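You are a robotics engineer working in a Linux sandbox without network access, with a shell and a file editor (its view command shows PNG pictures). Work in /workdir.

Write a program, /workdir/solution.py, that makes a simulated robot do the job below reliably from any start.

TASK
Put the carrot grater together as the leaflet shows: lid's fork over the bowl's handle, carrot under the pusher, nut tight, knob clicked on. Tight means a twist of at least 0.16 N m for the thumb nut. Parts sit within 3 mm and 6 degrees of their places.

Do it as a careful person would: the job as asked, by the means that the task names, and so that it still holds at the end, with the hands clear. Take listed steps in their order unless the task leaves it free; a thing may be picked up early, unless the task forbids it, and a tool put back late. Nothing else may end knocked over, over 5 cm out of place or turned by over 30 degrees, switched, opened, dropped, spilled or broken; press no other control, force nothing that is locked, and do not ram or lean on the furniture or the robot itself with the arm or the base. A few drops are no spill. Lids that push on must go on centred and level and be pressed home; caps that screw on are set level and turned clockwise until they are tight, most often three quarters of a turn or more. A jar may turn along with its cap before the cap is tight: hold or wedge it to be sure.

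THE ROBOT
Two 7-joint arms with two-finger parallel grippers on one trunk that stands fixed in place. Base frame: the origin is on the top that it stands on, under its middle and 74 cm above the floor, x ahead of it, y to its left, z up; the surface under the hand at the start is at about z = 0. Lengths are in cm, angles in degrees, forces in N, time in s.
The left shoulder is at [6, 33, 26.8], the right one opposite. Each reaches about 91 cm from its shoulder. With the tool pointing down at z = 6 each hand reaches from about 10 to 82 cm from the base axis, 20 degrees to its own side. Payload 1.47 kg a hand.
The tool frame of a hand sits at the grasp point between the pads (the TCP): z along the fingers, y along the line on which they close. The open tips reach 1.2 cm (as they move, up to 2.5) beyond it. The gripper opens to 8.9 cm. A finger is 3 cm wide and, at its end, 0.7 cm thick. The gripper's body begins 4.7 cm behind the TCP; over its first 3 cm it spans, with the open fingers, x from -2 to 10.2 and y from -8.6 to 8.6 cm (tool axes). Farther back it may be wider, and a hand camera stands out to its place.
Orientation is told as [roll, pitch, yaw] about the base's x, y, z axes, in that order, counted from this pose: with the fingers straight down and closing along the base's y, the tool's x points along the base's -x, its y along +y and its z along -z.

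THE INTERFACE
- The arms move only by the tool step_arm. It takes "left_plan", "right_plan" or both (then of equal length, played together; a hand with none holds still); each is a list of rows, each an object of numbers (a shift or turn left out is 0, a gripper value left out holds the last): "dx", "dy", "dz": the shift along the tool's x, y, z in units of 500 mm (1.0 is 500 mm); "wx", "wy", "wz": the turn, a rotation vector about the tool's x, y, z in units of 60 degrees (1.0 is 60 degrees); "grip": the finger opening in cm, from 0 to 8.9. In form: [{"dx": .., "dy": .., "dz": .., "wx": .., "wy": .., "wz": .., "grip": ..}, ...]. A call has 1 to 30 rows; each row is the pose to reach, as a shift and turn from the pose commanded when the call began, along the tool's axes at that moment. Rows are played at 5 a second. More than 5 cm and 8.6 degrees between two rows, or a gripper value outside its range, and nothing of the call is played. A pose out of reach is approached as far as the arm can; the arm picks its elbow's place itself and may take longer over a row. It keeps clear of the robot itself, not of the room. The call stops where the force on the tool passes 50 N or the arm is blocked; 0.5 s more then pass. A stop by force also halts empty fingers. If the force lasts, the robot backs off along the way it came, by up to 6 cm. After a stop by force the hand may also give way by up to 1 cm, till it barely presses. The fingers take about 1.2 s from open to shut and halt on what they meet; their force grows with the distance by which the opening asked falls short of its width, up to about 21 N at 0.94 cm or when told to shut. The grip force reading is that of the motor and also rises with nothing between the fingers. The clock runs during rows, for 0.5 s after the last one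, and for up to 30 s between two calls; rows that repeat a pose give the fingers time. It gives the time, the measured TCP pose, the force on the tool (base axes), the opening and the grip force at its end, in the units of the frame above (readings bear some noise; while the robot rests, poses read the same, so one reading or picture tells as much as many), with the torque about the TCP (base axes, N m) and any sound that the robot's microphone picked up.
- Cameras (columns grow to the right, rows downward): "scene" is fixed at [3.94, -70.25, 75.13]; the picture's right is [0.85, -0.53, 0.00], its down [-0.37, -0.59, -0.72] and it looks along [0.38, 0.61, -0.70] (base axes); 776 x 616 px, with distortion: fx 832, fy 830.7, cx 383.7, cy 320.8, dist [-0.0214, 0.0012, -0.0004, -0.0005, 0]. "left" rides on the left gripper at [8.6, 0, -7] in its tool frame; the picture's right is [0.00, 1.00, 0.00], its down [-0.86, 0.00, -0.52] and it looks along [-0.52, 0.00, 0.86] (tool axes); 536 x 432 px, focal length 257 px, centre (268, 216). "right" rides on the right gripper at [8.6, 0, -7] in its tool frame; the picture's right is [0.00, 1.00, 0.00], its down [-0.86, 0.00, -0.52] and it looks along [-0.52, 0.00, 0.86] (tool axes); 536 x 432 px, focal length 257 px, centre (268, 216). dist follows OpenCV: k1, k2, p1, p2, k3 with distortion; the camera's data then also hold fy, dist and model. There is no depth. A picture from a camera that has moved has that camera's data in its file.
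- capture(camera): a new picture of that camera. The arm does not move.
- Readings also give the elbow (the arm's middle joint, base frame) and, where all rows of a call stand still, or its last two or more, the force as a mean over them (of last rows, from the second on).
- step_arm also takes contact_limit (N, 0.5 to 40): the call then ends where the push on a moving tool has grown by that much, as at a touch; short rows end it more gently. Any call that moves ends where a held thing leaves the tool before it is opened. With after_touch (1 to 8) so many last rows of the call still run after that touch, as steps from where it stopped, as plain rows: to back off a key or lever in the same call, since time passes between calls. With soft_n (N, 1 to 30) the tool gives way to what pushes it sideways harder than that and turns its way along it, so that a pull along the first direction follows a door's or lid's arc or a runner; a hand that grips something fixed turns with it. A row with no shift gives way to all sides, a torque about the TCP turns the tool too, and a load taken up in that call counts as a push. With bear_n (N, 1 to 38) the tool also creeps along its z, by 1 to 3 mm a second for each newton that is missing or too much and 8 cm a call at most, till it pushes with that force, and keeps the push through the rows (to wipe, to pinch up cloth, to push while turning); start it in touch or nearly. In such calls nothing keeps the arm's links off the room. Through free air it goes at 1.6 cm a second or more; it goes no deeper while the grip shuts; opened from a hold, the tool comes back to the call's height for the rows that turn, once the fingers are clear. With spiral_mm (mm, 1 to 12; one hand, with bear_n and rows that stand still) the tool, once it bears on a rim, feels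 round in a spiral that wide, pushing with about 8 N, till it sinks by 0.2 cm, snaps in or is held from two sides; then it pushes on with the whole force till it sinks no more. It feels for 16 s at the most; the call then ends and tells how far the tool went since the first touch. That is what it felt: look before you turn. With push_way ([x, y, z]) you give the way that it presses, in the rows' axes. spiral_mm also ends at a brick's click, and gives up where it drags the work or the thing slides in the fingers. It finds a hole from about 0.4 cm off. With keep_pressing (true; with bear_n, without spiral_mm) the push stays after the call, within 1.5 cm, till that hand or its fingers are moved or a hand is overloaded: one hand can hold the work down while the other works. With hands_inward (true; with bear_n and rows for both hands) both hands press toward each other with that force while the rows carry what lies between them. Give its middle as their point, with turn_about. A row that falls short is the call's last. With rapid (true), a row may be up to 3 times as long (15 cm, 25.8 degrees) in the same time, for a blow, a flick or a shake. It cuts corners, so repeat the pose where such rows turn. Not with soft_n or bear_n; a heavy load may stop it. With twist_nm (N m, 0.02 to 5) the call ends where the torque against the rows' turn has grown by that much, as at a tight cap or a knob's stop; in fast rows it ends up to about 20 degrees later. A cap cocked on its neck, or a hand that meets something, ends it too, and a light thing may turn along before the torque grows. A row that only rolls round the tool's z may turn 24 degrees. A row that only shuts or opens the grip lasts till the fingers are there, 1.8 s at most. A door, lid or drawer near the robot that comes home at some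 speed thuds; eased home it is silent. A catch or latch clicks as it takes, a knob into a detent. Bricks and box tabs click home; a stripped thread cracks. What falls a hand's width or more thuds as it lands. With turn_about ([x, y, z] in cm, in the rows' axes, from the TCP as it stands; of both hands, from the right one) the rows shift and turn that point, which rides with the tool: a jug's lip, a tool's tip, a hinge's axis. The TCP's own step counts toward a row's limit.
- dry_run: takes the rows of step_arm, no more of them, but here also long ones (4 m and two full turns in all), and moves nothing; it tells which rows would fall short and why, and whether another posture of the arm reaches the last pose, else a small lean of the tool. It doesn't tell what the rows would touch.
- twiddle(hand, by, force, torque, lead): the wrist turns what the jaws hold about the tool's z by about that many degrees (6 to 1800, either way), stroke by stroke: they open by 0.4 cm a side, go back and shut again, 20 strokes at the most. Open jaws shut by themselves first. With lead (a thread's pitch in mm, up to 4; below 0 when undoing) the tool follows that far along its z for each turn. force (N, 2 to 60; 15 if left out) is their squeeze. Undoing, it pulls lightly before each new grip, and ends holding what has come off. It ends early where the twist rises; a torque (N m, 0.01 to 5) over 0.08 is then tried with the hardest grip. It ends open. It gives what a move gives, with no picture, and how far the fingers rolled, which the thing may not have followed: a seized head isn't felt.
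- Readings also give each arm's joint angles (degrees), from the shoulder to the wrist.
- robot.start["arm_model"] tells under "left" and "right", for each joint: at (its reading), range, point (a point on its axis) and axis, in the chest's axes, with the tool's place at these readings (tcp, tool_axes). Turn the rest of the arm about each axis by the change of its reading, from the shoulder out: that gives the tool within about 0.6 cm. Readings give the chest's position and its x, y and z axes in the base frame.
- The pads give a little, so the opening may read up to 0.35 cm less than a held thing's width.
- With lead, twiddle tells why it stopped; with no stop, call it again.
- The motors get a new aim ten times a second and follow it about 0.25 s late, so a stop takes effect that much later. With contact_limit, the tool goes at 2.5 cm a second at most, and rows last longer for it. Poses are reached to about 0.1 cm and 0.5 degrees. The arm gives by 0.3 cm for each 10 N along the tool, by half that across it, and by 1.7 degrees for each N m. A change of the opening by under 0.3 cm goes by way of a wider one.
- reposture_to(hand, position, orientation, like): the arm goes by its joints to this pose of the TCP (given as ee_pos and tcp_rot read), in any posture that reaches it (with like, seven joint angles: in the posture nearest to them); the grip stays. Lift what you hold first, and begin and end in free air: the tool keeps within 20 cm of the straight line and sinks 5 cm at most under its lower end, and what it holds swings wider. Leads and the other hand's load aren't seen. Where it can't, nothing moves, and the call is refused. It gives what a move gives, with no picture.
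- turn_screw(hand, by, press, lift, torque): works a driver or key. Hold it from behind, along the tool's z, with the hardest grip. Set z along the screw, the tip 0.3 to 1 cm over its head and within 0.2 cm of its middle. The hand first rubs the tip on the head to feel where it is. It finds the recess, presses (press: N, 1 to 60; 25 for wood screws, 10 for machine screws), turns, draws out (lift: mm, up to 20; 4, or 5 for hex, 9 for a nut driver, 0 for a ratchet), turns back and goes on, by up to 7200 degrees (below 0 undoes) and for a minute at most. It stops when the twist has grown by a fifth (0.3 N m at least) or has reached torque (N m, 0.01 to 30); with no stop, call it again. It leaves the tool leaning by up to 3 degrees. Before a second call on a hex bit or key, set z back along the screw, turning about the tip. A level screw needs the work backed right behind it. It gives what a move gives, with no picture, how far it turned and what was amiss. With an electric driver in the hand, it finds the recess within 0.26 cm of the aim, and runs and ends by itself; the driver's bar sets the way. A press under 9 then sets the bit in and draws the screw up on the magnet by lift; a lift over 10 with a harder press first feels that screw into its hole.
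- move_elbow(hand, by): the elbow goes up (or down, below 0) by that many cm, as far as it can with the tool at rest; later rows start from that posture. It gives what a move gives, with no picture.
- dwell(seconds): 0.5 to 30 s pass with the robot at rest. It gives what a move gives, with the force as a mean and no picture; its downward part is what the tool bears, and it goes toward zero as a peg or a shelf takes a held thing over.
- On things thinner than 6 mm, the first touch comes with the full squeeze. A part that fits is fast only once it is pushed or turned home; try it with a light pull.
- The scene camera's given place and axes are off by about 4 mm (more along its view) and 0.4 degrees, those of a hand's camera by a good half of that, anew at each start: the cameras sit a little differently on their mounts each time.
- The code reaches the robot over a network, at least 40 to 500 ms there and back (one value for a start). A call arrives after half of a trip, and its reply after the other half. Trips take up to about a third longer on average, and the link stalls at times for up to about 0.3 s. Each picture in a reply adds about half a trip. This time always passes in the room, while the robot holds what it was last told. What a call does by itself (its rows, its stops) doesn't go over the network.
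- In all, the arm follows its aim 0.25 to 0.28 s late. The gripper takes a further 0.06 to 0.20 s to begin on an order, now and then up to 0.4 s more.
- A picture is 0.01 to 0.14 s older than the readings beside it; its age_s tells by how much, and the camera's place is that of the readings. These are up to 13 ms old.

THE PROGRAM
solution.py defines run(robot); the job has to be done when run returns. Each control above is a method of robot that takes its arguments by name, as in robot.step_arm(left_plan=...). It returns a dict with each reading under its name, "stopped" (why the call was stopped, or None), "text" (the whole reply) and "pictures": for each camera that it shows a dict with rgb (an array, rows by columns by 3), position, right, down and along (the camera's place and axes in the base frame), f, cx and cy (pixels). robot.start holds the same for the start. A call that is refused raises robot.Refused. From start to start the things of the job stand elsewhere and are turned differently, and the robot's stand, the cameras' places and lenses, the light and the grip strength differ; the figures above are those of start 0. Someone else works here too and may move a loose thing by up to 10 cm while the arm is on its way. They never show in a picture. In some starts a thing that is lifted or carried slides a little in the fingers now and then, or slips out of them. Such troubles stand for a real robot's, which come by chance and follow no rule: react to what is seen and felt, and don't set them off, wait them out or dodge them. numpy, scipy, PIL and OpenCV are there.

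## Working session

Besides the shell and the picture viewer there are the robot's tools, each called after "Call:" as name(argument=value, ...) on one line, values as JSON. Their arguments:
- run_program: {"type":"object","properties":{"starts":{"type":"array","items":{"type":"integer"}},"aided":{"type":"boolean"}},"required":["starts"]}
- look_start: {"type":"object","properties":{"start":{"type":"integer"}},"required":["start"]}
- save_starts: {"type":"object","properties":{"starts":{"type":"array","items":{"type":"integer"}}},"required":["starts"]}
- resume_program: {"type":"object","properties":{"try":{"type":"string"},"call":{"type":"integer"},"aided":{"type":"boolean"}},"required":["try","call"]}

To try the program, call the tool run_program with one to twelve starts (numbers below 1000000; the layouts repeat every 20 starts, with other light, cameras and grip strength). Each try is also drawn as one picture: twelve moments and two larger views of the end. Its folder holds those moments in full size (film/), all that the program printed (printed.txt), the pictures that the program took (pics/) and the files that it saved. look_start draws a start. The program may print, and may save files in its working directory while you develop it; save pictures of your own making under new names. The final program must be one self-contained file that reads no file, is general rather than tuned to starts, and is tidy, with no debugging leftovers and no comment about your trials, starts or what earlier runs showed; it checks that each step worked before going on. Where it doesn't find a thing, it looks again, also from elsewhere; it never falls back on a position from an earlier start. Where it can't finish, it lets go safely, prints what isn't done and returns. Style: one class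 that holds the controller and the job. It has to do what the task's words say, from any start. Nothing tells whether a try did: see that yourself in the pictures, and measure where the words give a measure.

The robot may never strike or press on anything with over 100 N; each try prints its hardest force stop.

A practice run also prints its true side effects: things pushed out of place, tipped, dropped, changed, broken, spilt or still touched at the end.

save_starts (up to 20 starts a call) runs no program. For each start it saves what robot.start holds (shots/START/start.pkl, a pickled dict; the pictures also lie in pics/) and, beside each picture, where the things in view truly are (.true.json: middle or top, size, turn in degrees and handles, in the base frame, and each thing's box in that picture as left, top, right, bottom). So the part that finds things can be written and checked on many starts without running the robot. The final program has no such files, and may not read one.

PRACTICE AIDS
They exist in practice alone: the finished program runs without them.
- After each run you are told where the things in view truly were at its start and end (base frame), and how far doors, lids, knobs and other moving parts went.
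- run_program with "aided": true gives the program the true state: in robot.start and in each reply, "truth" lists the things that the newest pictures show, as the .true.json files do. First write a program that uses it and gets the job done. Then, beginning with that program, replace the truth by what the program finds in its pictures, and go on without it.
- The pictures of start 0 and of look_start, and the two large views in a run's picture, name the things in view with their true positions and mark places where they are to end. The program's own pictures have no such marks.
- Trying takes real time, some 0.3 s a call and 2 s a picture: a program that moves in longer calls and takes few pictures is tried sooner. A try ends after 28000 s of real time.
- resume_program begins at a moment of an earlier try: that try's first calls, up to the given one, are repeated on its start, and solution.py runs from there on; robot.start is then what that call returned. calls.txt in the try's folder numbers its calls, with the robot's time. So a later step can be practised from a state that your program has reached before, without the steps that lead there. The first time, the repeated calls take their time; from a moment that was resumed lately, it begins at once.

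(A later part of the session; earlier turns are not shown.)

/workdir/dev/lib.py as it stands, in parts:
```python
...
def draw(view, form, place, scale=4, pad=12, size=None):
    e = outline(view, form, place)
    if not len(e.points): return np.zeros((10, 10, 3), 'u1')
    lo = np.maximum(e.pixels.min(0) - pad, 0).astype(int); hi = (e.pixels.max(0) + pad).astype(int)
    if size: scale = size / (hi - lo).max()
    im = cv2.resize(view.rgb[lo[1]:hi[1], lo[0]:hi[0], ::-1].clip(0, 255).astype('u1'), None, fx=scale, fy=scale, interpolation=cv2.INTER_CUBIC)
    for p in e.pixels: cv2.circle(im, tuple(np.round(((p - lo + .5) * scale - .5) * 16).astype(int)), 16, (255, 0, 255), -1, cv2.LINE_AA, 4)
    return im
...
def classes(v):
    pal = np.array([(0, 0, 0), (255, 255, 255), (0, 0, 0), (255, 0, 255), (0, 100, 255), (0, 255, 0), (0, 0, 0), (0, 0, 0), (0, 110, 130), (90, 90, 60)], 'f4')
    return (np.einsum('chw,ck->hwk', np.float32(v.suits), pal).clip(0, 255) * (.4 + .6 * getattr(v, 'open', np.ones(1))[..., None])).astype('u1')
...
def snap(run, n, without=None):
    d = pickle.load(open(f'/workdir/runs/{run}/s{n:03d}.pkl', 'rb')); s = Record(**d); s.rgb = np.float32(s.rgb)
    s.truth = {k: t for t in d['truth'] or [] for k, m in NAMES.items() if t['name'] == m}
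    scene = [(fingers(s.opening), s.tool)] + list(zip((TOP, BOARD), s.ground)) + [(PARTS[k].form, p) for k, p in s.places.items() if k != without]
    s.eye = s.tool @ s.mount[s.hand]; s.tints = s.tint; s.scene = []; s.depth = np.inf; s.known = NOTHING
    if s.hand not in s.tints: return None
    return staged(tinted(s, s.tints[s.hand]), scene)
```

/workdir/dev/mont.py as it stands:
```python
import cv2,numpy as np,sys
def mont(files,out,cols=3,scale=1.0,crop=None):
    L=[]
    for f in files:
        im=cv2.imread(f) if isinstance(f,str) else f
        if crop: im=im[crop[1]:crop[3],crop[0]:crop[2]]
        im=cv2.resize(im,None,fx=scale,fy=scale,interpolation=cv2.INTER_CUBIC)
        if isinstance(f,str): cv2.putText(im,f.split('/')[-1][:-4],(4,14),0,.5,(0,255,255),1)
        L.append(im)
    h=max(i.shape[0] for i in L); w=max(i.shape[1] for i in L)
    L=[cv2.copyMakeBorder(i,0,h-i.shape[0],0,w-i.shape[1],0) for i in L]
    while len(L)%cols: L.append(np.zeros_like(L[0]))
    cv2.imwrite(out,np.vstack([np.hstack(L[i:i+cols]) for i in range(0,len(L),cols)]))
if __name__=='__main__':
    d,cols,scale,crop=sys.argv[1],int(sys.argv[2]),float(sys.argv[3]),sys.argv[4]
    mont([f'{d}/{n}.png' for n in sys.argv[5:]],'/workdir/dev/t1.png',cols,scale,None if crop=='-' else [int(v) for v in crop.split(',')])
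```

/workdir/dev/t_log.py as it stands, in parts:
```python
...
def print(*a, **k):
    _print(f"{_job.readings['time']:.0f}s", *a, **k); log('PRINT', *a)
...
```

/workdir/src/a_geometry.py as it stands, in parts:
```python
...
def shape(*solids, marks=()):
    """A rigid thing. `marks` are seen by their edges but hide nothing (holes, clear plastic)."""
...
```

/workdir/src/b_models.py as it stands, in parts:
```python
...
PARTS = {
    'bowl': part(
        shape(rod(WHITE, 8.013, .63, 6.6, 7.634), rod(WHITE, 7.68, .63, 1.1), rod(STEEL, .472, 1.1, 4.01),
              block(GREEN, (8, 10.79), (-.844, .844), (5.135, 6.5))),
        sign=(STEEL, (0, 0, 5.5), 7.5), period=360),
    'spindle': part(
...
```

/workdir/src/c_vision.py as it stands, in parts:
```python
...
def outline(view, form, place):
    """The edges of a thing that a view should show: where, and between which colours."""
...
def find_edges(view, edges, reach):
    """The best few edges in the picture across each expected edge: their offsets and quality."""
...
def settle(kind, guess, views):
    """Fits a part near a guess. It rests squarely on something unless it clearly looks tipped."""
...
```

```bash
cd /workdir; cat src/c_vision.py; cat dev/t_log.py dev/lib.py
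```

```text
# ---------------------------------------------------------------- colours

def hues(rgb):
    """Redness, blueness and lightness, as logarithms."""
    red, green, blue = np.moveaxis(np.log(np.maximum(rgb, 0) + 6), -1, 0)
    return np.stack([red - green, blue - green, (red + green + blue) / 3], axis=-1)


def table_tint(views):
    """The hues of the table top as one camera shows them, found by way of the board's wood."""
    samples = np.concatenate([hues(view.rgb[::4, ::4]).reshape(-1, 3) for view in views])
    tint = np.array([.23, -.38, 0])
    for step, radius in (((0, 0), .16), ((0, 0), .1), ((-.3, .29), .06), ((0, 0), .04)):
        near = length(samples[:, :2] - tint[:2] - step) < radius
        if near.any():
            tint = np.median(samples[near], axis=0)
    return tint


def likeness(rgb, tint):
    """How well each pixel suits each of the colours, from 0 to 1."""
    def over(value, softness):
        return np.clip(.5 + value / softness, 0, 1)

    red, blue, light = np.moveaxis(hues(rgb) - tint, -1, 0)
    orange = over(np.maximum(red - .44, .845 * red + .535 * blue - .22), .08)
    green = over(-red - .3 * blue - .08, .08)
    table = over(.055 - np.hypot(red, blue), .04)
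    wood = over(red - blue - .47, .08) * (1 - orange) * (1 - green)
    grey = 1 - np.maximum.reduce([orange, green, table, wood])
    dark = np.maximum(grey * over(-.05 - light, .5), over(-1.2 - light, .3) * (1 - orange) * (1 - green))
    pale = grey * over(light + .85, .2)
    return np.stack([np.ones_like(grey), pale, grey, dark, orange, green, grey, dark, wood, table])


# ---------------------------------------------------------------- fitting models to pictures
# A view holds the picture (`rgb`), the camera (`eye`, `focal`, `centre`), the pose of its hand
# (`tool`) and the other things that stood around then (`scene`).

def altered(view, **changes):
    return Record(**{**vars(view), **changes})


def tinted(view, tint):
    """The view with its colours sorted out."""
    return altered(view, tint=tint, suits=np.float16(likeness(cv2.GaussianBlur(view.rgb, (0, 0), .7), tint)))


def project(view, points):
    local = apply(inverse(view.eye), points)
    return view.focal * local[..., :2] / np.maximum(local[..., 2:], .1) + view.centre, local


def sight(view, pixels):
    rays = np.c_[(pixels - view.centre) / view.focal, np.ones(len(pixels))] @ view.eye[:3, :3].T
    return rays / length(rays)[:, None]


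def in_picture(view, pixels, margin):
    """The lowest rows don't count: they can show the camera's housing."""
    return ((pixels > margin) & (pixels < np.multiply(view.rgb.shape[1::-1], (1, .93)) - margin)).all(axis=-1)


def outline(view, form, place):
    """The edges of a thing that a view should show: where, and between which colours."""
    eye = apply(inverse(place), view.eye[:3, 3])
    edges = np.concatenate([form.edges] + [np.reshape(s.contour(eye), (-1, 4, 3)) for s in form.drawn])
    facing = np.einsum('nij,nj->ni', edges[:, 2:], eye - edges[:, 0]) > 0
    crease = facing.all(axis=1) & ((edges[:, 2] * edges[:, 3]).sum(axis=1) < .85)
    lifted = edges[:, 0] + .012 * (edges[:, 2:] * facing[..., None]).sum(axis=1)
    pixels = project(view, apply(place, edges[:, 0]))[0]
    steps = project(view, apply(place, edges[:, 0] + edges[:, 1] * .1))[0] * 10 - pixels * 10
    keep = (crease | (facing[:, 0] != facing[:, 1])) & in_picture(view, pixels, 4)
    points, pixels, steps = edges[keep, 0], pixels[keep], steps[keep]
    normals = steps[:, ::-1] * (1, -1) / (length(steps)[:, None] + 1e-9)
    direct = apply(place, lifted[keep]) - view.eye[:3, 3]
    rays = np.r_[direct / length(direct)[:, None],
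                 sight(view, pixels - 1.5 * normals), sight(view, pixels + 1.5 * normals)]
    depth, colours = (a.reshape(3, -1) for a in cast([(form, place)] + view.scene, view.eye[:3, 3], rays))
    shown = (depth[0] > length(direct) - .03) & ~(depth[1:] < length(direct) - 2.5).any(axis=0)
    return Record(points=points[shown], pixels=pixels[shown], normals=normals[shown],
                  weights=np.minimum(length(steps[shown]) / 2, 1.5), sides=colours[1:, shown].T)


def find_edges(view, edges, reach):
    """The best few edges in the picture across each expected edge: their offsets and quality."""
    offsets = np.arange(-reach - 2.5, reach + 2.6, .5)
    across, along = edges.normals[:, None], edges.normals[:, None, ::-1] * (1, -1)
    strip = 0
    for aside in (-1.2, 0, 1.2):
        spots = (edges.pixels[:, None] + offsets[:, None] * across + aside * along).astype(np.float32)
        strip = strip + cv2.remap(view.rgb, spots, None, cv2.INTER_CUBIC, borderMode=cv2.BORDER_REPLICATE) / 3
    slope = length(strip[:, 3:-1] - strip[:, 1:-3] + (strip[:, 4:] - strip[:, :-4]) / 2) / 2
    before, here, after = slope[:, 2:-4], slope[:, 3:-3], slope[:, 4:-2]
    peak = (here > before) & (here >= after)
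    found = offsets[5:-5] + .25 * (before - after) / np.minimum(before - 2 * here + after, -1e-6)
    quality = peak * here ** 2 / (here ** 2 + (3 + .025 * strip[:, 5:-5].mean(axis=2)) ** 2)
    suits, row = .3 + .7 * likeness(strip, view.tint), np.arange(len(strip))
    quality *= suits[edges.sides[:, 0], row, 1:-9] * suits[edges.sides[:, 1], row, 9:-1]
    best = np.argsort(-quality / (1 + (found / reach) ** 2), axis=1)[:, :4]
    return np.take_along_axis(found, best, 1), np.take_along_axis(quality, best, 1)


def edge_equations(view, edges, found, place, blur):
    """Normal equations that pull a thing (first six unknowns) and the camera onto found edges."""
    points = apply(place, edges.points)
    pixels, local = project(view, points)
    misses = found[0] - ((pixels - edges.pixels) * edges.normals).sum(axis=1)[:, None]
    beliefs = found[1] * np.exp(-.5 * (misses / blur) ** 2)
    total = beliefs.sum(axis=1)
    miss, weights = (beliefs * misses).sum(axis=1) / (total + 1e-9), edges.weights * total / (total + .15)
    pull = np.c_[edges.normals, -(edges.normals * local[:, :2]).sum(axis=1) / local[:, 2]]
    pull *= view.focal / local[:, 2:]
    outer = pull @ view.eye[:3, :3].T
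    slopes = np.c_[outer, np.radians(np.cross(points - place[:3, 3], outer)),
                   -pull, -np.radians(np.cross(local, pull))]
    weighted = slopes.T * weights / blur ** 2
    return weighted @ slopes, weighted @ miss, edges.weights @ beliefs.max(axis=1)


def fit(form, guess, views, spread, reach=6, pads=None, play=1e-6):
    """Moves a thing from `guess` onto the edges in the views.

    `spread` is the doubt in the guess along and about the outer axes, `play` that in the camera's
    mount, whose correction is `remount`. A held thing is placed in the frame of the hand, and its
    spread refers to the frame `pads`. `support` is the share of the edges that the pictures bear out.
    """
    measure = np.eye(12)
    if pads is not None:
        measure[:3, :3] = measure[3:6, 3:6] = pads[:3, :3].T
        measure[:3, 3:6] = np.radians(np.cross(pads[:3, 3] - guess[:3, 3], pads[:3, :3].T))
    prior = measure.T @ np.diag(1 / np.square(np.r_[spread, [play] * 6])) @ measure
    place, remount = guess, pose()
    for reach in [reach] + [r for r in (6, 2.5) if r < reach]:
        traced = []
        for view in views:
            frame = pose() if pads is None else view.tool
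            edges = outline(altered(view, eye=view.eye @ remount), form, frame @ place)
            if len(edges.points):
                traced.append((view, inverse(frame) @ view.eye, edges, find_edges(view, edges, reach)))
        for blur in np.geomspace(reach / 2, max(reach / 6, .7), 7):
            matrix, vector, borne = prior, prior @ np.r_[change(place, guess), change(remount, pose())], 0.
            for view, eye, edges, found in traced:
                terms = edge_equations(altered(view, eye=eye @ remount), edges, found, place, blur)
                matrix, vector, borne = matrix + terms[0], vector + terms[1], borne + terms[2]
            steps = np.linalg.solve(matrix, vector).reshape(4, 3)
            place, remount = nudged(place, *steps[:2]), remount @ pose(*steps[2:])
    expected = sum(edges.weights.sum() for _, _, edges, _ in traced)
    return Record(pose=place, remount=remount, support=borne / (expected + 3), expected=expected)


def best(fits):
    return max(fits, key=lambda result: result.support)


def pad_frame(pinch, grip):
    """Where the pads touch a held part, with y from pad to pad and z along the part."""
    axis = apply(grip, [(pinch.x, 0, z) for z in np.linspace(pinch.low, pinch.high, 20)])
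    middle = axis[length(axis - (fingertip(pinch.width) - 1) * UP).argmin()]
    return pose(middle, (0, np.degrees(np.arctan2(grip[0, 2], grip[2, 2])), 0))


def squeezed(pinch, grip):
    """A grip as the pads leave it: they centre the part and set it straight between them."""
    pads = pad_frame(pinch, grip)
    straighten = about(pads[:3, 3], np.degrees(np.cross(grip[:3, 2], pads[:3, 2])))
    return pose((0, -pads[1, 3], 0)) @ straighten @ grip


def fit_held(form, pinch, grip, views):
    """Fits a held part, which may have slid along the pads or swung about them."""
    pads, down = pad_frame(pinch, grip), CAMERA[:3, 1]
    firm = fit(form, grip, views, (.02, .02, .02, .3, .3, .3), pads=pads)
    slides = [pose(), pose(.6 * down), pose(-.6 * down)] + [about(pads[:3, 3], (0, turn, 0)) for turn in (-8, 8)]
    loose = best(fit(form, slide @ grip, views, (.4, .03, .4, .7, 6, 4), 14, slide @ pads) for slide in slides)
    return loose if loose.support > 1.08 * firm.support else firm


# ---------------------------------------------------------------- finding things

def staged(view, scene):
    """The view with more things in it. A coarse grid holds their `depth` and their `known` colour."""
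    row, column = np.mgrid[2:view.rgb.shape[0]:4, 2:view.rgb.shape[1]:4]
    met = cast(scene, view.eye[:3, 3], sight(view, np.c_[column.ravel(), row.ravel()]))
    depth, colour = (values.reshape(row.shape) for values in met)
    return altered(view, scene=view.scene + scene, depth=np.minimum(depth, view.depth),
                   known=np.where(depth < view.depth, colour, view.known))


def screened(view, colour):
    """The view with the `open` pixels: those where a thing of that colour would stand out."""
    alike = (colour,) if colour in (ORANGE, GREEN, BLACK) else (WHITE, STEEL, CLEAR)
    free = ~np.isin(view.known, (NOTHING, FINGER) + alike)
    free = cv2.erode(np.uint8(free), np.ones((3, 3)))
    return altered(view, open=cv2.resize(free, view.rgb.shape[1::-1], interpolation=cv2.INTER_NEAREST) > 0)


def match(kind, places, views):
    """For each pose: how well a part covers its own colours in the views, and stands out from them."""
    form, every = kind.form, len(kind.form.edges) // 150 + 1
    inner = (form.edges[:, 0] - .15 * form.edges[:, 2:].sum(axis=1))[::every]
    points = places[:, None, :3, 3] + inner @ places[:, :3, :3].transpose(0, 2, 1)
    around = np.array([spin(angle)[:2, 0] for angle in range(0, 360, 15)])
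    colours = np.r_[form.colours[::every], [kind.sign[0]] * len(around)]
    weights = np.bincount(form.colours[::every])[form.colours[::every]] ** -.7
    weights = np.r_[weights / weights.sum(), [-.6 / len(around)] * len(around)]
    total, count = 0., .3
    for view in views:
        pixels = project(view, points)[0]
        halo = np.take_along_axis(pixels, (pixels @ around.T).argmax(axis=1)[..., None], 1) + 5 * around
        pixels = np.concatenate([pixels, halo], axis=1)
        inside = in_picture(view, pixels, 1)
        column, row = np.moveaxis(np.int32(pixels + .5) * inside[..., None], -1, 0)
        inside &= view.open[row, column]
        total = total + (view.suits[colours, row, column] * inside) @ weights
        count = count + inside @ np.maximum(weights, 0)
    return total / count


def patches(view, colour, radius):
    """Rays through round patches of a colour, about `radius` wide, and the height of the ground."""
    mask = np.uint8((view.suits[colour] > .5) & view.open)
    _, labels, stats, _ = cv2.connectedComponentsWithStats(1 - mask, connectivity=4)
    mask[stats[labels, cv2.CC_STAT_AREA] < 60 * radius ** 2] = 1
    width = cv2.GaussianBlur(cv2.distanceTransform(mask, cv2.DIST_L2, 5), (0, 0), 1)
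    row, column = np.nonzero((width == cv2.dilate(width, np.ones((9, 9)))) & (width > 2))
    rays, reach = sight(view, np.c_[column, row]), view.depth[row // 4, column // 4]
    size = width[row, column] * reach / view.focal / radius
    good = (size > .45) & (size < 1.9) & (rays[:, 2] < -.3)
    rays, centres = rays[good], sight(view, np.c_[column, row][good] // 4 * 4 + 2)
    return zip(rays, view.eye[2, 3] + reach[good] * centres[:, 2])


def guesses(kind, views):
    """Likely poses of a part, the best first."""
    colour, spot, radius = kind.sign
    rests = [np.array([spin(turn) @ pose(turn=(0, tip, 0)) for turn in range(0, 360 if tip else kind.period or 1, 10)])
             for tip in kind.leans]
    found = []
    for view in views:
        for ray, ground in patches(view, colour, radius):
            for rest in rests:
                height = ground + apply(rest[0], spot)[2] - apply(rest[0], kind.form.edges[:, 0])[:, 2].min(initial=0)
                places = rest.copy()
                places[:, :3, 3] = view.eye[:3, 3] + ray * (height - view.eye[2, 3]) / ray[2] - rest[:, :3, :3] @ spot
                scores = match(kind, places, views)
                found.append((scores.max(), places[scores.argmax()]))
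    kept = []
    for score, place in sorted(found, key=lambda pair: -pair[0]):
        if score > .2 and all(length(place[:3, 3] - other[:3, 3]) > 1 or abs(lean(place) - lean(other)) > 20
                              for other in kept):
            kept.append(place)
    return kept


def best_views(form, place, views, count):
    """The views that show most of a thing."""
    def shown(view):
        pixels, local = project(view, apply(place, form.edges[::5, 0]))
        inside = in_picture(view, pixels, 4)
        column, row = np.int32(pixels[inside]).T // 4
        return ((view.depth[row, column] > length(local[inside]) - 3) / length(local[inside])).sum()

    return sorted(views, key=shown)[-count:]


def twins(kind, place, views):
    """The poses of a part that are easily taken for `place`."""
    if 45 < lean(place) < 135:
        return [place, about(apply(place, kind.form.middle), (0, 0, 180)) @ place]
    if kind.period == 360:
        turned = np.array([place @ spin(angle) for angle in range(0, 360, 5)])
        return [place, turned[match(kind, turned, views).argmax()]]
    return [place @ spin(angle) for angle in np.arange(0, kind.period or 1, 23)]


def ground_under(kind, place, scene):
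    """The heights of what is under a part, counted from the part's lowest point."""
    middle, points = apply(place, kind.form.middle), apply(place, kind.form.edges[::7, 0])
    rays = (points - middle) * (.5, .5, 0) - 20 * UP
    depth = cast(scene, middle + 20 * UP, rays / length(rays)[:, None])[0]
    heights = middle[2] + 20 - 20 * depth / length(rays)
    return np.where(heights < middle[2] + 1, heights, -1).clip(-1) - min(points[:, 2].min(), place[2, 3])


def grounded(kind, place, view):
    """A part moved along the line of sight till it rests on what is under it."""
    way = apply(place, kind.form.middle) - view.eye[:3, 3]
    return nudged(place, way * ground_under(kind, place, view.scene[1:]).max().clip(-1.5, 1.5) / min(way[2], -3))


def levelled(kind, place):
    """A part tipped about its middle into the nearest of the angles at which it can rest."""
    axis = np.cross(UP, place[:3, 2])
    rest = min(kind.leans, key=lambda angle: abs(angle - lean(place)))
    return about(apply(place, kind.form.middle), axis * (rest - lean(place)) / (length(axis) + 1e-9)) @ place


def settle(kind, guess, views):
    """Fits a part near a guess. It rests squarely on something unless it clearly looks tipped."""
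    def turned(place, spread):
        return best(fit(kind.form, twin, views, spread) for twin in twins(kind, place, views))

    views = [screened(view, kind.sign[0]) for view in views]
    first = fit(kind.form, guess, views, (.7, .7, .2, .01, .01, 5), 10).pose
    result = turned(grounded(kind, levelled(kind, first), views[-1]), (.3, .3, .02, .01, .01, 8))
    tipped = best(fit(kind.form, place, views, (.3, .3, .3, 4, 4, 5)) for place in (result.pose, first))
    sunk = ground_under(kind, tipped.pose, views[-1].scene[1:]).min() > .25
    if tipped.support > 1.12 * result.support and not sunk:
        result = turned(tipped.pose, (.2, .2, .2, 2, 2, 8))
    return altered(result, score=result.support + .5 * match(kind, result.pose[None], views)[0])


def find(kind, views):
    """The best fit of a part anywhere in the views, or None."""
    views, trials = [screened(view, kind.sign[0]) for view in views], []
    for guess in guesses(kind, views)[:6]:
        near = best_views(kind.form, guess, views, 3)
        result = fit(kind.form, guess, near, (.7, .7, .3, .01, .01, 5), 9)
        trials.append((result.support + .5 * match(kind, result.pose[None], near)[0], result.pose, near))
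    fits = [settle(kind, place, near) for _, place, near in sorted(trials, key=lambda trial: trial[0])[-2:]]
    return max(fits, key=lambda result: result.score, default=None)
import pickle, time, functools, traceback
np.set_printoptions(precision=2, suppress=True, linewidth=200)
LOG = open('log.txt', 'w', buffering=1)
NAMES = {'bowl': 'grater bowl', 'spindle': 'drive spindle', 'disc': 'grating disc', 'lid': 'grater lid', 'carrot': 'carrot piece', 'pusher': 'food pusher', 'crank': 'crank arm', 'nut': 'thumb nut', 'knob': 'crank knob'}
_job = None; _depth = 0; _n = 0; _t0 = time.time(); STATS = {}; _cur = None
def P(T): return f'{T[:3, 3]} y{yaw(T):.1f} l{lean(T):.1f}'
def TT(T): return f'{T[:3, 3]} h{yaw(T @ attitude(0)):.0f} t{np.degrees(np.arctan2(-T[2, 0], -T[2, 2])):.0f}'
def log(*a): _print(f"{_job.readings['time']:6.1f}" + ' ' * _depth, *a, file=LOG)
_print = print
def print(*a, **k):
    _print(f"{_job.readings['time']:.0f}s", *a, **k); log('PRINT', *a)
def show(x):
    if isinstance(x, np.ndarray) and x.shape == (4, 4): return TT(x) if x[2, 2] < -.3 else P(x)
    if isinstance(x, (list, tuple)): return f'<{len(x)}>'
    if isinstance(x, Record):
        if hasattr(x, 'support'): return f'fit({P(x.pose)} s{x.support:.2f} e{x.expected:.0f}' + (f' sc{x.score:.2f})' if hasattr(x, 'score') else ')')
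        if hasattr(x, 'hover'): return f'plan({x.hand} {TT(x.tool)} -> {TT(x.stops[-1])} spare {x.opening - x.pinch.width:.1f} cost {x.cost:.1f}{" DETOUR" * x.detour})'
        return 'rec'
    return f'{x:.2f}' if isinstance(x, float) else str(x)
def wrap(name, enter=False, extra=None, quiet=None):
    f = getattr(GraterJob, name, None) or globals()[name]
    @functools.wraps(f)
    def g(*a, **k):
        global _depth, _cur
        if name == 'install': _cur = a[1]
        args = ' '.join(show(x) for x in a if not isinstance(x, GraterJob))
        if enter: log('>', name, args)
        _depth += 1
        try: r = f(*a, **k)
        finally: _depth -= 1
        if not (quiet and quiet(r, *a, **k)) and (not enter or r is not None or extra): log(name, '' if enter else args, '=', show(r), extra(r, *a, **k) if extra else '')
        return r
    if hasattr(GraterJob, name): setattr(GraterJob, name, g)
    else: globals()[name] = g
_last = []
_fit = fit
def fit(*a, **k):
    r = _fit(*a, **k); _last.append(r); del _last[:-12]; return r
_best = best
def best(fits):
    r = _best(fits); _last.append(r); return r
for n in 'survey install pick insert search tighten look_over find_grater set_down press_home cage screw let_go point_crank withdraw'.split():
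    if hasattr(GraterJob, n): wrap(n, True)
for n in 'plan locate sits swing_crank'.split(): wrap(n)
wrap('settle', quiet=lambda *a: _cur is None)
for n in 'refit height_over_seat'.split(): wrap(n, extra=lambda *a: show(_last[-1]))
wrap('reaches', quiet=lambda r, *a: r, extra=lambda r, j, h, *legs: [len(l) for l in legs])
wrap('travel', extra=lambda r, j, h, *a, **k: f"J {np.round(j.readings[h + '_joint angles']).astype(int)} elbow z {j.readings[h + '_elbow'][2]}", quiet=lambda r, j, h, *a, **k: j.readings[h + '_elbow'][2] > 48)
wrap('calibrate', extra=lambda r, j, h, s: f"{change(CAMERA, j.mount[h])} {P(j.places['bowl'])}")
wrap('set_grip', extra=lambda r, j, h, o: f"{j.opening(h)} F {j.readings[h + '_gripper_force']}", quiet=lambda r, j, h, o: o > 0)
def pe(r, j, h, poses, **k):
    R = j.readings; t = [l for l in R['text'].split('\n') if l.startswith('heard')]
    if j.load and 'contact_limit' in k and not r: STATS[j.load.name] = STATS.get(j.load.name, 0) + 1
    return f"{k or ''} at {TT(j.tool(h))} off {change(j.tool(h), poses[-1])[:3]} F {R[h + '_wrist_force']} T {R[h + '_torque']} g {j.opening(h)} {(R['stopped'] or '')[:90]} {t or ''}" + (f' H {j.load_offset()}' if j.load else '')
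wrap('play', extra=pe, quiet=lambda r, j, h, poses, **k: r and k.get('contact_limit', 9) > 4 and 'heard' not in j.readings['text'] and not (j.opening(h) < 2.7 and not j.load and abs(j.readings[h + '_torque'][2]) > .06))
wrap('fit_held', extra=lambda r, f, p, g, v: f'moved {change(g, r.pose)}')
_snap = GraterJob.snapshot
def snap(j, hand):
    global _n
    out = {}; cap = j.robot.capture
    class R:
        def __getattr__(s, k): return getattr(robot0, k)
        def capture(s, **k): out.update(cap(**k)); return out
    robot0 = j.robot; j.robot = R()
    try: shot = _snap(j, hand)
    finally: j.robot = robot0
    _n += 1
    d = dict(vars(shot), rgb=np.uint8(shot.rgb), mount=dict(j.mount), tint=dict(j.tint), places=dict(j.places), built=list(j.built), truth=out.get('truth'),
             ground=[p for _, p in j.ground], room=[p for _, p in j.room], load=j.load and (j.load.name, j.load.grip))
    pickle.dump(d, open(f's{_n:03d}.pkl', 'wb'))
    log(f'#{_n}', hand, TT(shot.tool), *[f"TRUE {t['centre']} y{t['yaw']} t{t['tilt']}" for t in out.get('truth') or [] if t['name'] == NAMES.get(_cur)])
    return shot
GraterJob.snapshot = snap
def run(robot):
    global _job
    _job = GraterJob(robot)
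    try: _job.run()
    except Exception: log(traceback.format_exc()); _print(traceback.format_exc()[-600:])
    _print('touches', STATS, 'real', round(time.time() - _t0))
from scipy.spatial import cKDTree
import pickle, sys, glob, json, time
for f in sorted(glob.glob('/workdir/src/[a-e]_*.py')): exec(compile(open(f).read(), f, 'exec'))
np.set_printoptions(precision=3, suppress=True, linewidth=200)
sys.path.insert(0, '/workdir/dev')
from mont import mont
if 'agreement' not in dir():
    def agreement(a, b, sides): return 1
NOM = CAMERA
def rtool(r, h):
    tool = pose(r[h + '_ee_pos']); tool[:3, :3] = Rotation.from_euler('xyz', r[h + '_tcp_rot'], degrees=True).as_matrix() @ np.diag([-1., 1, -1]); return tool
def load(f):
    p = pickle.load(open('/workdir/runs/' + f + '.pkl', 'rb')); r = p['read']
    h = min(('left', 'right'), key=lambda h: abs(np.linalg.norm(p['position'] - r[h + '_ee_pos']) - 11.1))
    tool = rtool(r, h)
    return Record(name=f, hand=h, rgb=p['rgb'].astype('f4'), eye=tool @ CAMERA, focal=p['f'], centre=np.array([p['cx'] - .5, p['cy'] - .5]), tool=tool,
                  scene=[(fingers(r[h + '_grip_width']), tool)], truth={t['name']: t for t in p['truth'] or []}, read=r)
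def draw(view, form, place, scale=4, pad=12, size=None):
    e = outline(view, form, place)
    if not len(e.points): return np.zeros((10, 10, 3), 'u1')
    lo = np.maximum(e.pixels.min(0) - pad, 0).astype(int); hi = (e.pixels.max(0) + pad).astype(int)
    if size: scale = size / (hi - lo).max()
    im = cv2.resize(view.rgb[lo[1]:hi[1], lo[0]:hi[0], ::-1].clip(0, 255).astype('u1'), None, fx=scale, fy=scale, interpolation=cv2.INTER_CUBIC)
    for p in e.pixels: cv2.circle(im, tuple(np.round(((p - lo + .5) * scale - .5) * 16).astype(int)), 16, (255, 0, 255), -1, cv2.LINE_AA, 4)
    return im
RUNS = {s: ('027' if s < 3 else '028' if s < 15 else '029') + f'_start{s}' for s in range(20)}
SURVEY = 'sr0 sr1 sr2 sr3 sl0 sl1 sl2 sl3'.split(); CAL = 'cr0 cr1 cr2 cr3 cl0 cl1 cl2 cl3'.split()
NAMES = {'bowl': 'grater bowl', 'spindle': 'drive spindle', 'disc': 'grating disc', 'lid': 'grater lid', 'carrot': 'carrot piece', 'pusher': 'food pusher', 'crank': 'crank arm', 'nut': 'thumb nut', 'knob': 'crank knob', 'board': 'grater board', 'leaflet': 'leaflet'}
def truths(views):
    T = {}
    for v in views:
        for n, t in v.truth.items():
            if t['centre'][2] < 50: T[n] = t
    return {k: T[n] for k, n in NAMES.items() if n in T}
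CENTRE = dict(bowl=(1.39, 0, 3.3), spindle=(0, 0, 7.7), disc=(0, 0, .75), lid=(.7, 0, 2.7), carrot=(0, 0, 1.9), pusher=(0, 0, 2.2), crank=(2.74, 0, 1.3), nut=(0, 0, .7), knob=(0, 0, 1.5))
def true_pose(name, t): return pose(t['centre'], (0, 0, t['yaw'])) @ pose(-np.array(CENTRE[name]))
def prepared(s, names=SURVEY + CAL):
    V = [load(f'{RUNS[s]}/{n}') for n in names]
    tint = {h: table_tint([v for v in V if v.hand == h and v.name.split('/')[1][0] == 's']) for h in BASES}
    V = [tinted(v, tint[v.hand]) for v in V]
    return V
def classes(v):
    pal = np.array([(0, 0, 0), (255, 255, 255), (0, 0, 0), (255, 0, 255), (0, 100, 255), (0, 255, 0), (0, 0, 0), (0, 0, 0), (0, 110, 130), (90, 90, 60)], 'f4')
    return (np.einsum('chw,ck->hwk', np.float32(v.suits), pal).clip(0, 255) * (.4 + .6 * getattr(v, 'open', np.ones(1))[..., None])).astype('u1')
def stage0(v, scene): return staged(altered(v, scene=[], depth=np.inf, known=NOTHING), v.scene + scene)

def calibrated(s):
    import os
    f = f'/tmp/cal{s}.pkl'; V = prepared(s)
    if not os.path.exists(f):
        b = upright(find(PARTS['bowl'], [stage0(v, FIXTURES + [(TOP, pose((40, 0, 2), (0, 0, -90)))]) for v in V[:4]]).pose); M = {}
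        for h in ('right', 'left'):
            r = fit(PARTS['bowl'].form, b, [v for v in V if v.hand == h], (1, 1, .3, .01, .01, 5), 14, play=.3); M[h] = r.remount; b = upright(r.pose)
        pickle.dump((b, M), open(f, 'wb'))
    b, M = pickle.load(open(f, 'rb'))
    return [altered(v, eye=v.eye @ M[v.hand]) for v in V], b, M
def room(s):
    V, b, M = calibrated(s)
    V = [stage0(v, []) for v in V]; W = best_views(LEAFLET, b @ LEAFLET_PLACE, V[:8], 3)
    lf = max((fit(LEAFLET, b @ pose((dx, 0, 0)) @ LEAFLET_PLACE, W, (1, 2, .3, .1, .5, 2), 14) for dx in range(-6, 7, 2)), key=lambda r: r.support)
    scene = FIXTURES + [(TOP, b), (BOARD, b), (PEG, b), (WALL, b), (LEAFLET_BULK, lf.pose), (PARTS['bowl'].form, b)]
    return [staged(v, scene) for v in V], b, M, scene
def err(name, p, t):
    c = apply(p, CENTRE[name]) - t['centre']; k = PARTS[name]
    yaw = wrapped(bearing(p[:2, 0]) - t['yaw'], k.period) if k.period and t['tilt'] < 20 else 0
    return length(c), yaw, lean(p) - t['tilt']

def snap(run, n, without=None):
    d = pickle.load(open(f'/workdir/runs/{run}/s{n:03d}.pkl', 'rb')); s = Record(**d); s.rgb = np.float32(s.rgb)
    s.truth = {k: t for t in d['truth'] or [] for k, m in NAMES.items() if t['name'] == m}
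    scene = [(fingers(s.opening), s.tool)] + list(zip((TOP, BOARD), s.ground)) + [(PARTS[k].form, p) for k, p in s.places.items() if k != without]
    s.eye = s.tool @ s.mount[s.hand]; s.tints = s.tint; s.scene = []; s.depth = np.inf; s.known = NOTHING
    if s.hand not in s.tints: return None
    return staged(tinted(s, s.tints[s.hand]), scene)
```

```bash
cd /workdir; sed -n 312,323p src/f_job.py; grep -n "def look_over" -A62 src/f_job.py | head -80; echo; cut -c1-210 runs/033_start20/log.txt | sed -n '/install carrot/,$p' | head -60
```

```text
        start = pose(seat[:3, 3], (0, 0, yaw(self.places.get(name, seat))))
        result = best(fit(kind.form, guess, views, (.1, .1, .1, 1, 1, 3))
                      for height in heights for guess in twins(kind, raised(start, height), views))
        if result.support < .3:
            self.lose(name, seat)
            return np.inf
        self.places[name] = result.pose
        offset = result.pose[:3, 3] - seat[:3, 3]
        return offset[2] if length(offset[:2]) < .45 and lean(result.pose) < 7 else np.inf

    def sits(self, name):
        """Looks the grater over, and tells whether a part sits in its place."""
284:    def look_over(self):
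285-        """Looks at the grater from several sides and fits its parts again. Returns the snapshots."""
286-        hand = min(BASES, key=lambda hand: hand in self.parked)
287-        for _ in range(2):
288-            bowl = self.places['bowl']
289-            tools = [bowl @ pose(22 * UP) @ attitude(heading) for heading in (30, 105, 180)]
290-            tools = min(tools, tools[::-1], key=lambda order: apart(order[0], self.aim[hand]))
291-            shots = self.snapshots(hand, tools)
292-            if shots and self.refit(self.base(), shots):
293-                for name in self.built:
294-                    if name in PLAY and name != self.base():
295-                        self.refit(name, shots)
296-                return shots
297-            self.find_grater()
298-        raise RuntimeError('the grater could not be made out')
299-
300-    def find_grater(self):
301-        """Searches for the bowl after it has been pushed aside. What is built into it goes along."""
302-        before = {name: self.places.pop(name) for name in self.built}
303-        self.lose('bowl', before['bowl'])
304-        motion = upright(self.places['bowl']) @ inverse(before['bowl']) if self.search('bowl') else pose()
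305-        self.places.update(before)
306-        self.shift(self.built, raised(motion, -motion[2, 3]))
307-
308-    def height_over_seat(self, name, shots, heights):
309-        """Looks for a part at some heights over its seat. Returns its height, or infinity if it is amiss."""
310-        kind, seat = PARTS[name], self.seat(name)
311-        views = [screened(view, kind.sign[0]) for view in self.views(shots, self.things(set(self.built) - {name}))]
312-        start = pose(seat[:3, 3], (0, 0, yaw(self.places.get(name, seat))))
313-        result = best(fit(kind.form, guess, views, (.1, .1, .1, 1, 1, 3))
314-                      for height in heights for guess in twins(kind, raised(start, height), views))
315-        if result.support < .3:
316-            self.lose(name, seat)
317-            return np.inf
318-        self.places[name] = result.pose
319-        offset = result.pose[:3, 3] - seat[:3, 3]
320-        return offset[2] if length(offset[:2]) < .45 and lean(result.pose) < 7 else np.inf
321-
322-    def sits(self, name):
323-        """Looks the grater over, and tells whether a part sits in its place."""
324-        shots, self.touched = self.look_over(), False
325-        if name in self.places and length((self.places[name] - self.seat(name))[:2, 3]) > 2:
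326-            return False
327-        heights = [0] + [catch for catch, _ in PARTS[name].catches[-1:]]
328-        return self.height_over_seat(name, shots, heights) < .35
329-
330-    # ------------------------------------------------------------ picking a part up
331-
332-    def goals(self, name):
333-        """The poses in which a part can go onto its seat."""
334-        kind = PARTS[name]
335-        turns = np.arange(0, 360, 15)
336-        if kind.key:
337-            turns = yaw(self.places[kind.key[0]]) + np.arange(0, 360, kind.key[1])
338-        if kind.period == 360:
339-            turns = [min(turns, key=lambda turn: abs(wrapped(turn - yaw(self.places['bowl']))))]
340-        return [pose(self.seat(name)[:3, 3], (0, 0, turn)) for turn in turns]
341-
342-    def drop(self, name, grip):
343-        """How far over its seat a part has to be let go, since the fingers can't enter the chute."""
344-        height, mate = PARTS[name].catches[0]
345-        return max(height + .3 - tip_height(PARTS[name].pinches[0], grip), 0) if mate == 'lid' else 0
346-

 406.0 > install carrot
 406.0  > pick carrot
 433.6   plan carrot = plan(right [ 17.12 -26.73   3.04] h-2 t23 -> [ 36.91 -21.     3.81] h-2 t23 spare 2.2 cost 1.1 DETOUR) 
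 441.1   #38 right [ 17.19 -26.63   8.19] h-2 t23 TRUE [17.2, -26.6, 1.3] y88.0 t88
 441.1   settle rec [ 19.1  -26.81   1.42] y177.4 l87.1 <1> = fit([ 19.17 -26.65   1.22] y177.4 l88.9 s0.29 e131 sc0.64) 
 441.1 PRINT Trouble: the carrot is not where it was.
 441.1 > install carrot
 441.1  > pick carrot
 441.1   > search carrot
 441.1    locate carrot <0> = False 
 441.1    locate carrot <0> = False 
 441.1    locate carrot <0> = False 
 449.1    #39 right [38.5  -6.23 26.64] h20 t-31 TRUE [17.2, -26.6, 1.3] y88.0 t88
 449.1    locate carrot <1> = False 
 454.0    #40 right [23.25 -6.94 26.15] h30 t-10 TRUE [17.2, -26.6, 1.3] y88.0 t88
 454.0     settle rec [ 15.62 -29.03   1.25] y77.0 l87.6 <1> = fit([ 16.31 -25.73   1.19] y-99.9 l87.6 s0.25 e40 sc0.49) 
 454.0     settle rec [ 17.29 -26.18  -0.2 ] y-0.0 l0.0 <1> = fit([ 17.69 -25.92  -0.14] y0.1 l1.9 s0.24 e34 sc0.41) 
 454.0    locate carrot <1> = False 
 459.7    #41 right [ 41.52 -34.97  26.57] h0 t-31 TRUE [17.2, -26.6, 1.3] y88.0 t88
 459.7    locate carrot <1> = False 
 463.8    #42 right [ 29.97 -45.4   24.84] h-20 t0 TRUE [17.2, -26.6, 1.3] y88.0 t88
 463.8     settle rec [ 17.88 -26.77  -0.11] y-0.0 l0.0 <1> = fit([ 18.27 -27.02  -0.11] y-0.5 l3.9 s0.15 e47 sc0.33) 
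 463.8     settle rec [ 18.85 -26.49   1.02] y178.3 l87.6 <1> = fit([ 18.96 -26.62   1.19] y178.1 l87.6 s0.32 e53 sc0.70) 
 463.8    locate carrot <1> = True 
 463.8   search  = True 
 463.8   plan carrot = plan(right [ 16.98 -26.55   3.19] h-2 t22 -> [ 36.93 -20.96   4.19] h-32 t22 spare 2.2 cost 1.5 DETOUR) 
 491.5   #43 right [ 17.06 -26.38   8.16] h-2 t22 TRUE [17.2, -26.6, 1.3] y88.0 t88
 491.5   settle rec [ 18.96 -26.62   1.19] y178.1 l87.6 <1> = fit([ 19.13 -26.68   1.17] y177.6 l87.6 s0.32 e133 sc0.67) 
 491.5 PRINT Trouble: the carrot is not where it was.
 491.5 > install carrot
 491.5  > pick carrot
 491.5   > search carrot
 491.5    locate carrot <0> = False 
 491.5    locate carrot <0> = False 
 491.5    locate carrot <0> = False 
 499.7    #44 right [38.52 -6.36 26.57] h20 t-31 TRUE [17.2, -26.6, 1.3] y88.0 t88
 499.7    locate carrot <1> = False 
 503.2    #45 right [23.12 -6.93 26.18] h30 t-10 TRUE [17.2, -26.6, 1.3] y88.0 t88
 503.2     settle rec [ 15.71 -29.14   1.26] y77.1 l87.6 <1> = fit([ 16.36 -25.64   1.19] y-98.8 l87.6 s0.23 e41 sc0.45) 
 503.2     settle rec [ 16.93 -25.77  -0.18] y-0.0 l0.0 <1> = fit([ 17.81 -25.84  -0.12] y-0.3 l2.3 s0.21 e43 sc0.38) 
 503.2    locate carrot <1> = False 
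 508.8    #46 right [ 41.19 -34.88  26.71] h0 t-31 TRUE [17.2, -26.6, 1.3] y88.0 t88
 508.8     settle rec [ 18.97 -27.01   1.3 ] y171.1 l87.6 <1> = fit([ 15.02 -26.4    1.19] y-8.4 l87.6 s0.18 e10 sc0.39) 
 508.8    locate carrot <1> = False 
 513.3    #47 right [ 29.85 -45.6   24.75] h-20 t-0 TRUE [17.2, -26.6, 1.3] y88.0 t88
 513.3     settle rec [ 17.64 -26.77  -0.09] y0.0 l0.0 <1> = fit([ 17.7  -26.77   0.06] y0.5 l4.2 s0.15 e52 sc0.40) 
 513.3     settle rec [ 15.14 -26.64   1.31] y2.8 l87.6 <1> = fit([ 18.96 -26.59   1.19] y178.2 l87.6 s0.34 e53 sc0.73) 
 513.3    locate carrot <1> = True 
 513.3   search  = True 
 513.3   plan carrot = plan(right [ 16.98 -26.53   3.19] h-2 t22 -> [ 36.93 -20.96   4.19] h-32 t22 spare 2.2 cost 2.0 DETOUR) 
 542.7   #48 right [ 16.96 -26.6    8.23] h-2 t22 TRUE [17.2, -26.6, 1.3] y88.0 t88
 542.7   settle rec [ 18.96 -26.59   1.19] y178.2 l87.6 <1> = fit([ 19.12 -26.65   1.17] y177.8 l87.6 s0.30 e132 sc0.64) 
 542.7 PRINT Trouble: the carrot is not where it was.
 542.7 > install carrot
 542.7  > pick carrot
 542.7   > search carrot
 542.7    locate carrot <0> = False 
 542.7    locate carrot <0> = False 
 542.7    locate carrot <0> = False 
 550.7    #49 right [38.6  -6.23 26.71] h20 t-31 TRUE [17.2, -26.6, 1.3] y88.0 t88
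```

```bash
cd /workdir; export OMP_NUM_THREADS=1 OPENBLAS_NUM_THREADS=1; cat dev/mont.py | head -20; cat > /tmp/a.py <<'E'
exec(open('/workdir/dev/lib.py').read())
ims=[]
v=snap('033_start20',38,'carrot')
r=settle(PARTS['carrot'], v.places['carrot'], [v])
print(r.support, r.score)
ims.append(draw(v,PARTS['carrot'].form,r.pose,size=600,pad=25))
e=outline(v,PARTS['carrot'].form,r.pose); f=find_edges(v,e,2.5)
lo = np.maximum(e.pixels.min(0) - 25, 0).astype(int); hi = (e.pixels.max(0) + 25).astype(int)
ims.append(cv2.resize(classes(v)[lo[1]:hi[1],lo[0]:hi[0]],None,fx=600/(hi-lo).max(),fy=600/(hi-lo).max()))
for p,s,o,q in list(zip(e.pixels,e.sides,f[0],f[1]))[::4]: print(p,s,o[0],q[0])
cv2.imwrite('/workdir/pics/a.png', np.hstack([cv2.resize(i,(600,int(600*ims[0].shape[0]/ims[0].shape[1]))) for i in ims]))
E
python3 /tmp/a.py
```

```text
import cv2,numpy as np,sys
def mont(files,out,cols=3,scale=1.0,crop=None):
    L=[]
    for f in files:
        im=cv2.imread(f) if isinstance(f,str) else f
        if crop: im=im[crop[1]:crop[3],crop[0]:crop[2]]
        im=cv2.resize(im,None,fx=scale,fy=scale,interpolation=cv2.INTER_CUBIC)
        if isinstance(f,str): cv2.putText(im,f.split('/')[-1][:-4],(4,14),0,.5,(0,255,255),1)
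        L.append(im)
    h=max(i.shape[0] for i in L); w=max(i.shape[1] for i in L)
    L=[cv2.copyMakeBorder(i,0,h-i.shape[0],0,w-i.shape[1],0) for i in L]
    while len(L)%cols: L.append(np.zeros_like(L[0]))
    cv2.imwrite(out,np.vstack([np.hstack(L[i:i+cols]) for i in range(0,len(L),cols)]))
if __name__=='__main__':
    d,cols,scale,crop=sys.argv[1],int(sys.argv[2]),float(sys.argv[3]),sys.argv[4]
    mont([f'{d}/{n}.png' for n in sys.argv[5:]],'/workdir/dev/t1.png',cols,scale,None if crop=='-' else [int(v) for v in crop.split(',')])
0.2863136466092595 0.6429373695659903
[266.602 140.324] [4 9] -0.2635241597890854 0.22589692
[281.408 143.572] [4 9] 0.9807175695896149 0.26313153
[290.393 152.281] [4 9] 0.33380311727523804 0.24386685
[289.201 163.178] [4 4] -0.2516939491033554 0.9006367
[277.357 171.313] [4 4] 0.08649466931819916 0.4698622
[260.094 172.367] [4 4] 0.06088098883628845 0.59004587
[246.155 165.739] [4 4] 0.5023621111176908 0.7362301
[242.09  155.045] [4 9] 0.4360450208187103 0.2683497
[248.806 145.374] [4 9] -0.2177644819021225 0.25030375
[262.665 140.538] [4 9] 0.03369715437293053 0.23240973
[284.953 214.898] [4 9] -0.13445958495140076 0.6477455
[273.758 221.205] [4 9] 0.021733896806836128 0.2887329
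[259.787 221.235] [4 9] 0.1442803591489792 0.28362474
[248.562 214.972] [4 9] -0.1132662445306778 0.35617477
[291.207 158.623] [4 9] 0.43367012590169907 0.27334476
[290.716 170.401] [4 9] 0.2853451371192932 0.28050417
[290.27  181.124] [4 9] 0.23546111583709717 0.28220075
[289.861 190.929] [4 9] -0.527057308703661 0.26595068
[289.486 199.927] [4 9] -0.8946712166070938 0.27394032
[242.195 161.757] [9 4] -0.3221936523914337 0.27772623
[242.727 173.261] [9 4] -0.343342661857605 0.27618706
[243.212 183.747] [9 4] -0.04229304566979408 0.26500803
[243.656 193.343] [9 4] 0.19068016111850739 0.26332986
[244.063 202.159] [9 4] 0.92353555560112 0.27484486
```

View /workdir/pics/a.png

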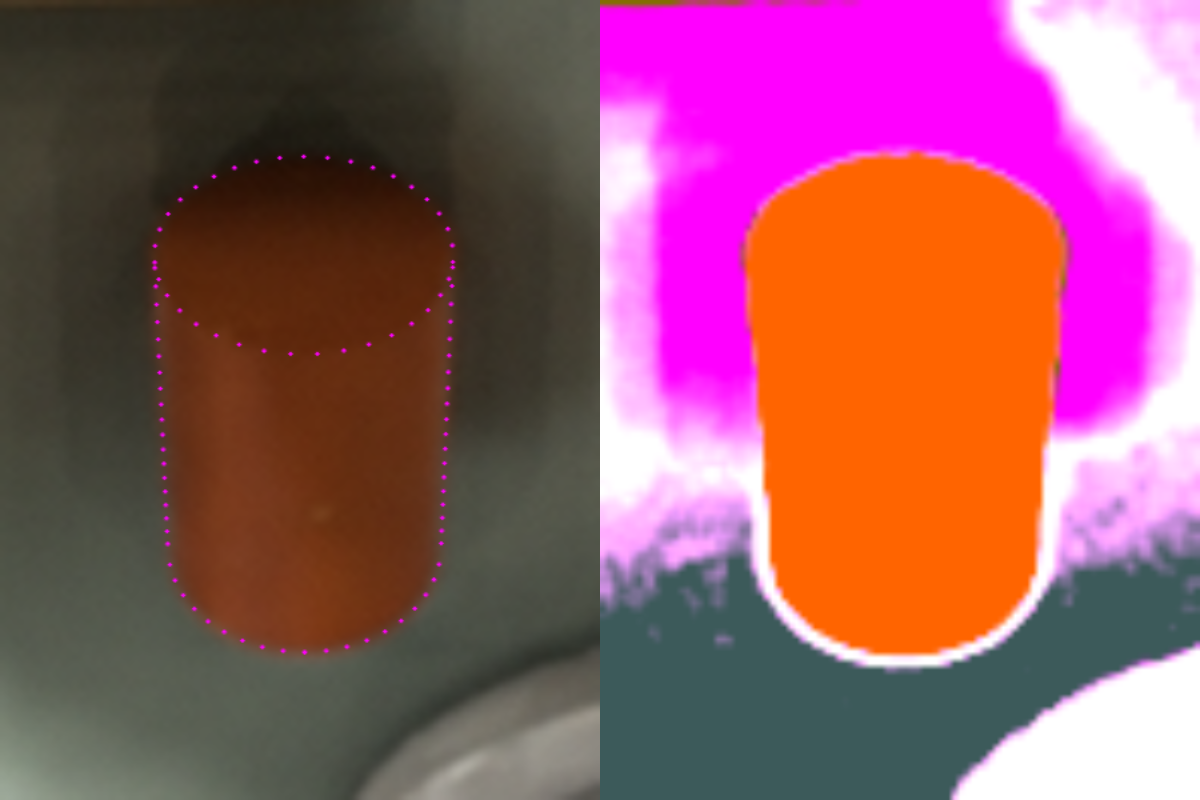

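```bash
cd /workdir; cut -c1-200 runs/033_start21/log.txt | head -70; cat dev/v4.py
```

```text
   0.0 > survey 
  16.8  #1 right [38.57 -6.26 26.55] h20 t-31
  19.3  #2 right [23.31 -6.89 26.11] h30 t-10
  23.3  #3 right [ 41.31 -34.98  26.65] h0 t-31
  26.6  #4 right [ 29.96 -45.64  24.72] h-20 t0
  26.6  locate bowl <4> = False 
  26.6  > search bowl
  38.1   #5 right [38.63 -6.24 26.48] h20 t-31
  38.1   locate bowl <1> = True 
  38.1  search  = True 
  45.1   #6 right [38.87  3.64 19.97] h-53 t-10
  50.1   #7 right [35.85  1.96 20.04] h17 t-31
  57.0   #8 right [39.79  5.23 20.06] h77 t10
  61.9   #9 right [39.94  2.66 20.01] h147 t-10
  61.9  calibrate right <4> = None [ 0.12  0.08 -0.52 -0.2  -0.09  0.03] [39.18  2.99  0.97] y149.4 l0.0
  78.5  #10 left [44.25 35.05 26.59] h0 t-31
  81.9  #11 left [47.17 10.31 26.45] h-40 t-31
  84.8  #12 left [27.35  4.84 26.09] h-30 t-10
  88.8  #13 left [32.51 34.86 24.56] h-0 t0
  96.8   #14 left [39.69  3.58 20.1 ] h-142 t-10
 101.8   #15 left [38.09  6.55 20.04] h-72 t-31
 107.2   #16 left [41.31  2.61 19.95] h-12 t10
 112.2   #17 left [38.75  2.39 19.91] h58 t-10
 112.2  calibrate left <4> = None [ 0.23 -0.18 -0.16 -0.12  0.14  0.12] [39.2   3.    0.94] y150.4 l0.0
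 112.2  locate lid <8> = True 
 112.2  locate disc <8> = False 
 112.2  locate spindle <8> = True 
 112.2  locate crank <8> = False 
 112.2  locate pusher <8> = True 
 112.2  locate carrot <8> = False 
 112.2  locate knob <8> = True 
 112.2  locate nut <8> = False 
 112.2  > search disc
 153.1   locate disc <0> = False 
 156.7   locate disc <0> = False 
 156.7   locate disc <0> = False 
 156.7   locate disc <0> = False 
 161.2   #18 left [44.37 35.01 26.57] h-0 t-31
 161.2   locate disc <1> = False 
 166.0   #19 left [47.09 10.38 26.66] h-40 t-31
 166.0   locate disc <1> = False 
 170.4   #20 left [27.12  4.95 26.12] h-30 t-10
 170.4   locate disc <1> = False 
 174.6   #21 left [32.56 34.93 24.59] h-0 t-0
 174.6   locate disc <1> = False 
 182.9   locate disc <0> = False 
 186.5   locate disc <0> = False 
 186.5   locate disc <0> = False 
 186.5   locate disc <0> = False 
 190.1   #22 left [45.14 32.6  26.67] h40 t-31
 190.1   locate disc <1> = False 
 194.2   #23 left [46.46  8.02 26.56] h0 t-31
 194.2   locate disc <1> = False 
 198.1   #24 left [28.11  9.11 26.24] h10 t-10
 198.1   locate disc <1> = False 
 202.3   #25 left [30.11 41.77 24.61] h40 t-0
 202.3   locate disc <1> = False 
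 209.8   locate disc <0> = False 
 209.8   locate disc <0> = False 
 209.8   locate disc <0> = False 
 211.8   #26 right [ 25.23 -51.07  24.96] h-60 t-0
 211.8   locate disc <1> = False 
 221.1   #27 left [45.17 37.41 26.61] h-40 t-31
 221.1   locate disc <1> = False 
 224.6   #28 left [49.37 11.56 26.54] h-80 t-31
 224.6   locate disc <1> = False 
 229.4   #29 left [24.    2.15 26.23] h-70 t-10
 229.4   locate disc <1> = False 
 233.2   #30 left [29.91 28.2  24.58] h-40 t-0
 233.2   locate disc <1> = False 
import sys; sys.path.insert(0,'/workdir/dev')
from lib import *
from multiprocessing import Pool
def one(s):
    V,b,M,scene=room(s); T=truths(V); S=V[:8]; o=f'{s:2d}'; t0=time.time(); P={}
    for n in 'lid disc spindle crank pusher carrot knob nut'.split():
        r=find(PARTS[n],S)
        if r is None: o+=f' | {n} NONE'; continue
        S=[staged(v,[(PARTS[n].form,r.pose)]) for v in S]; e=err(n,r.pose,T[n]); P[n]=r.pose
        bad=e[0]>.35 or abs(e[1])>6 and PARTS[n].period==360 or abs(e[2])>3
        o+=f' | {n[:2]} {r.support:.2f} {r.score:.1f}'+(f' !{e[0]:.1f},{e[1]:.0f},{e[2]:.0f}' if bad else '')
    pickle.dump(P,open(f'/tmp/parts{s}.pkl','wb'))
    return o+f' {time.time()-t0:.0f}s'
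if __name__=='__main__':
    with Pool(2) as p:
        for o in p.imap(one,[int(a) for a in sys.argv[1:]] or range(20)): print(o)
```

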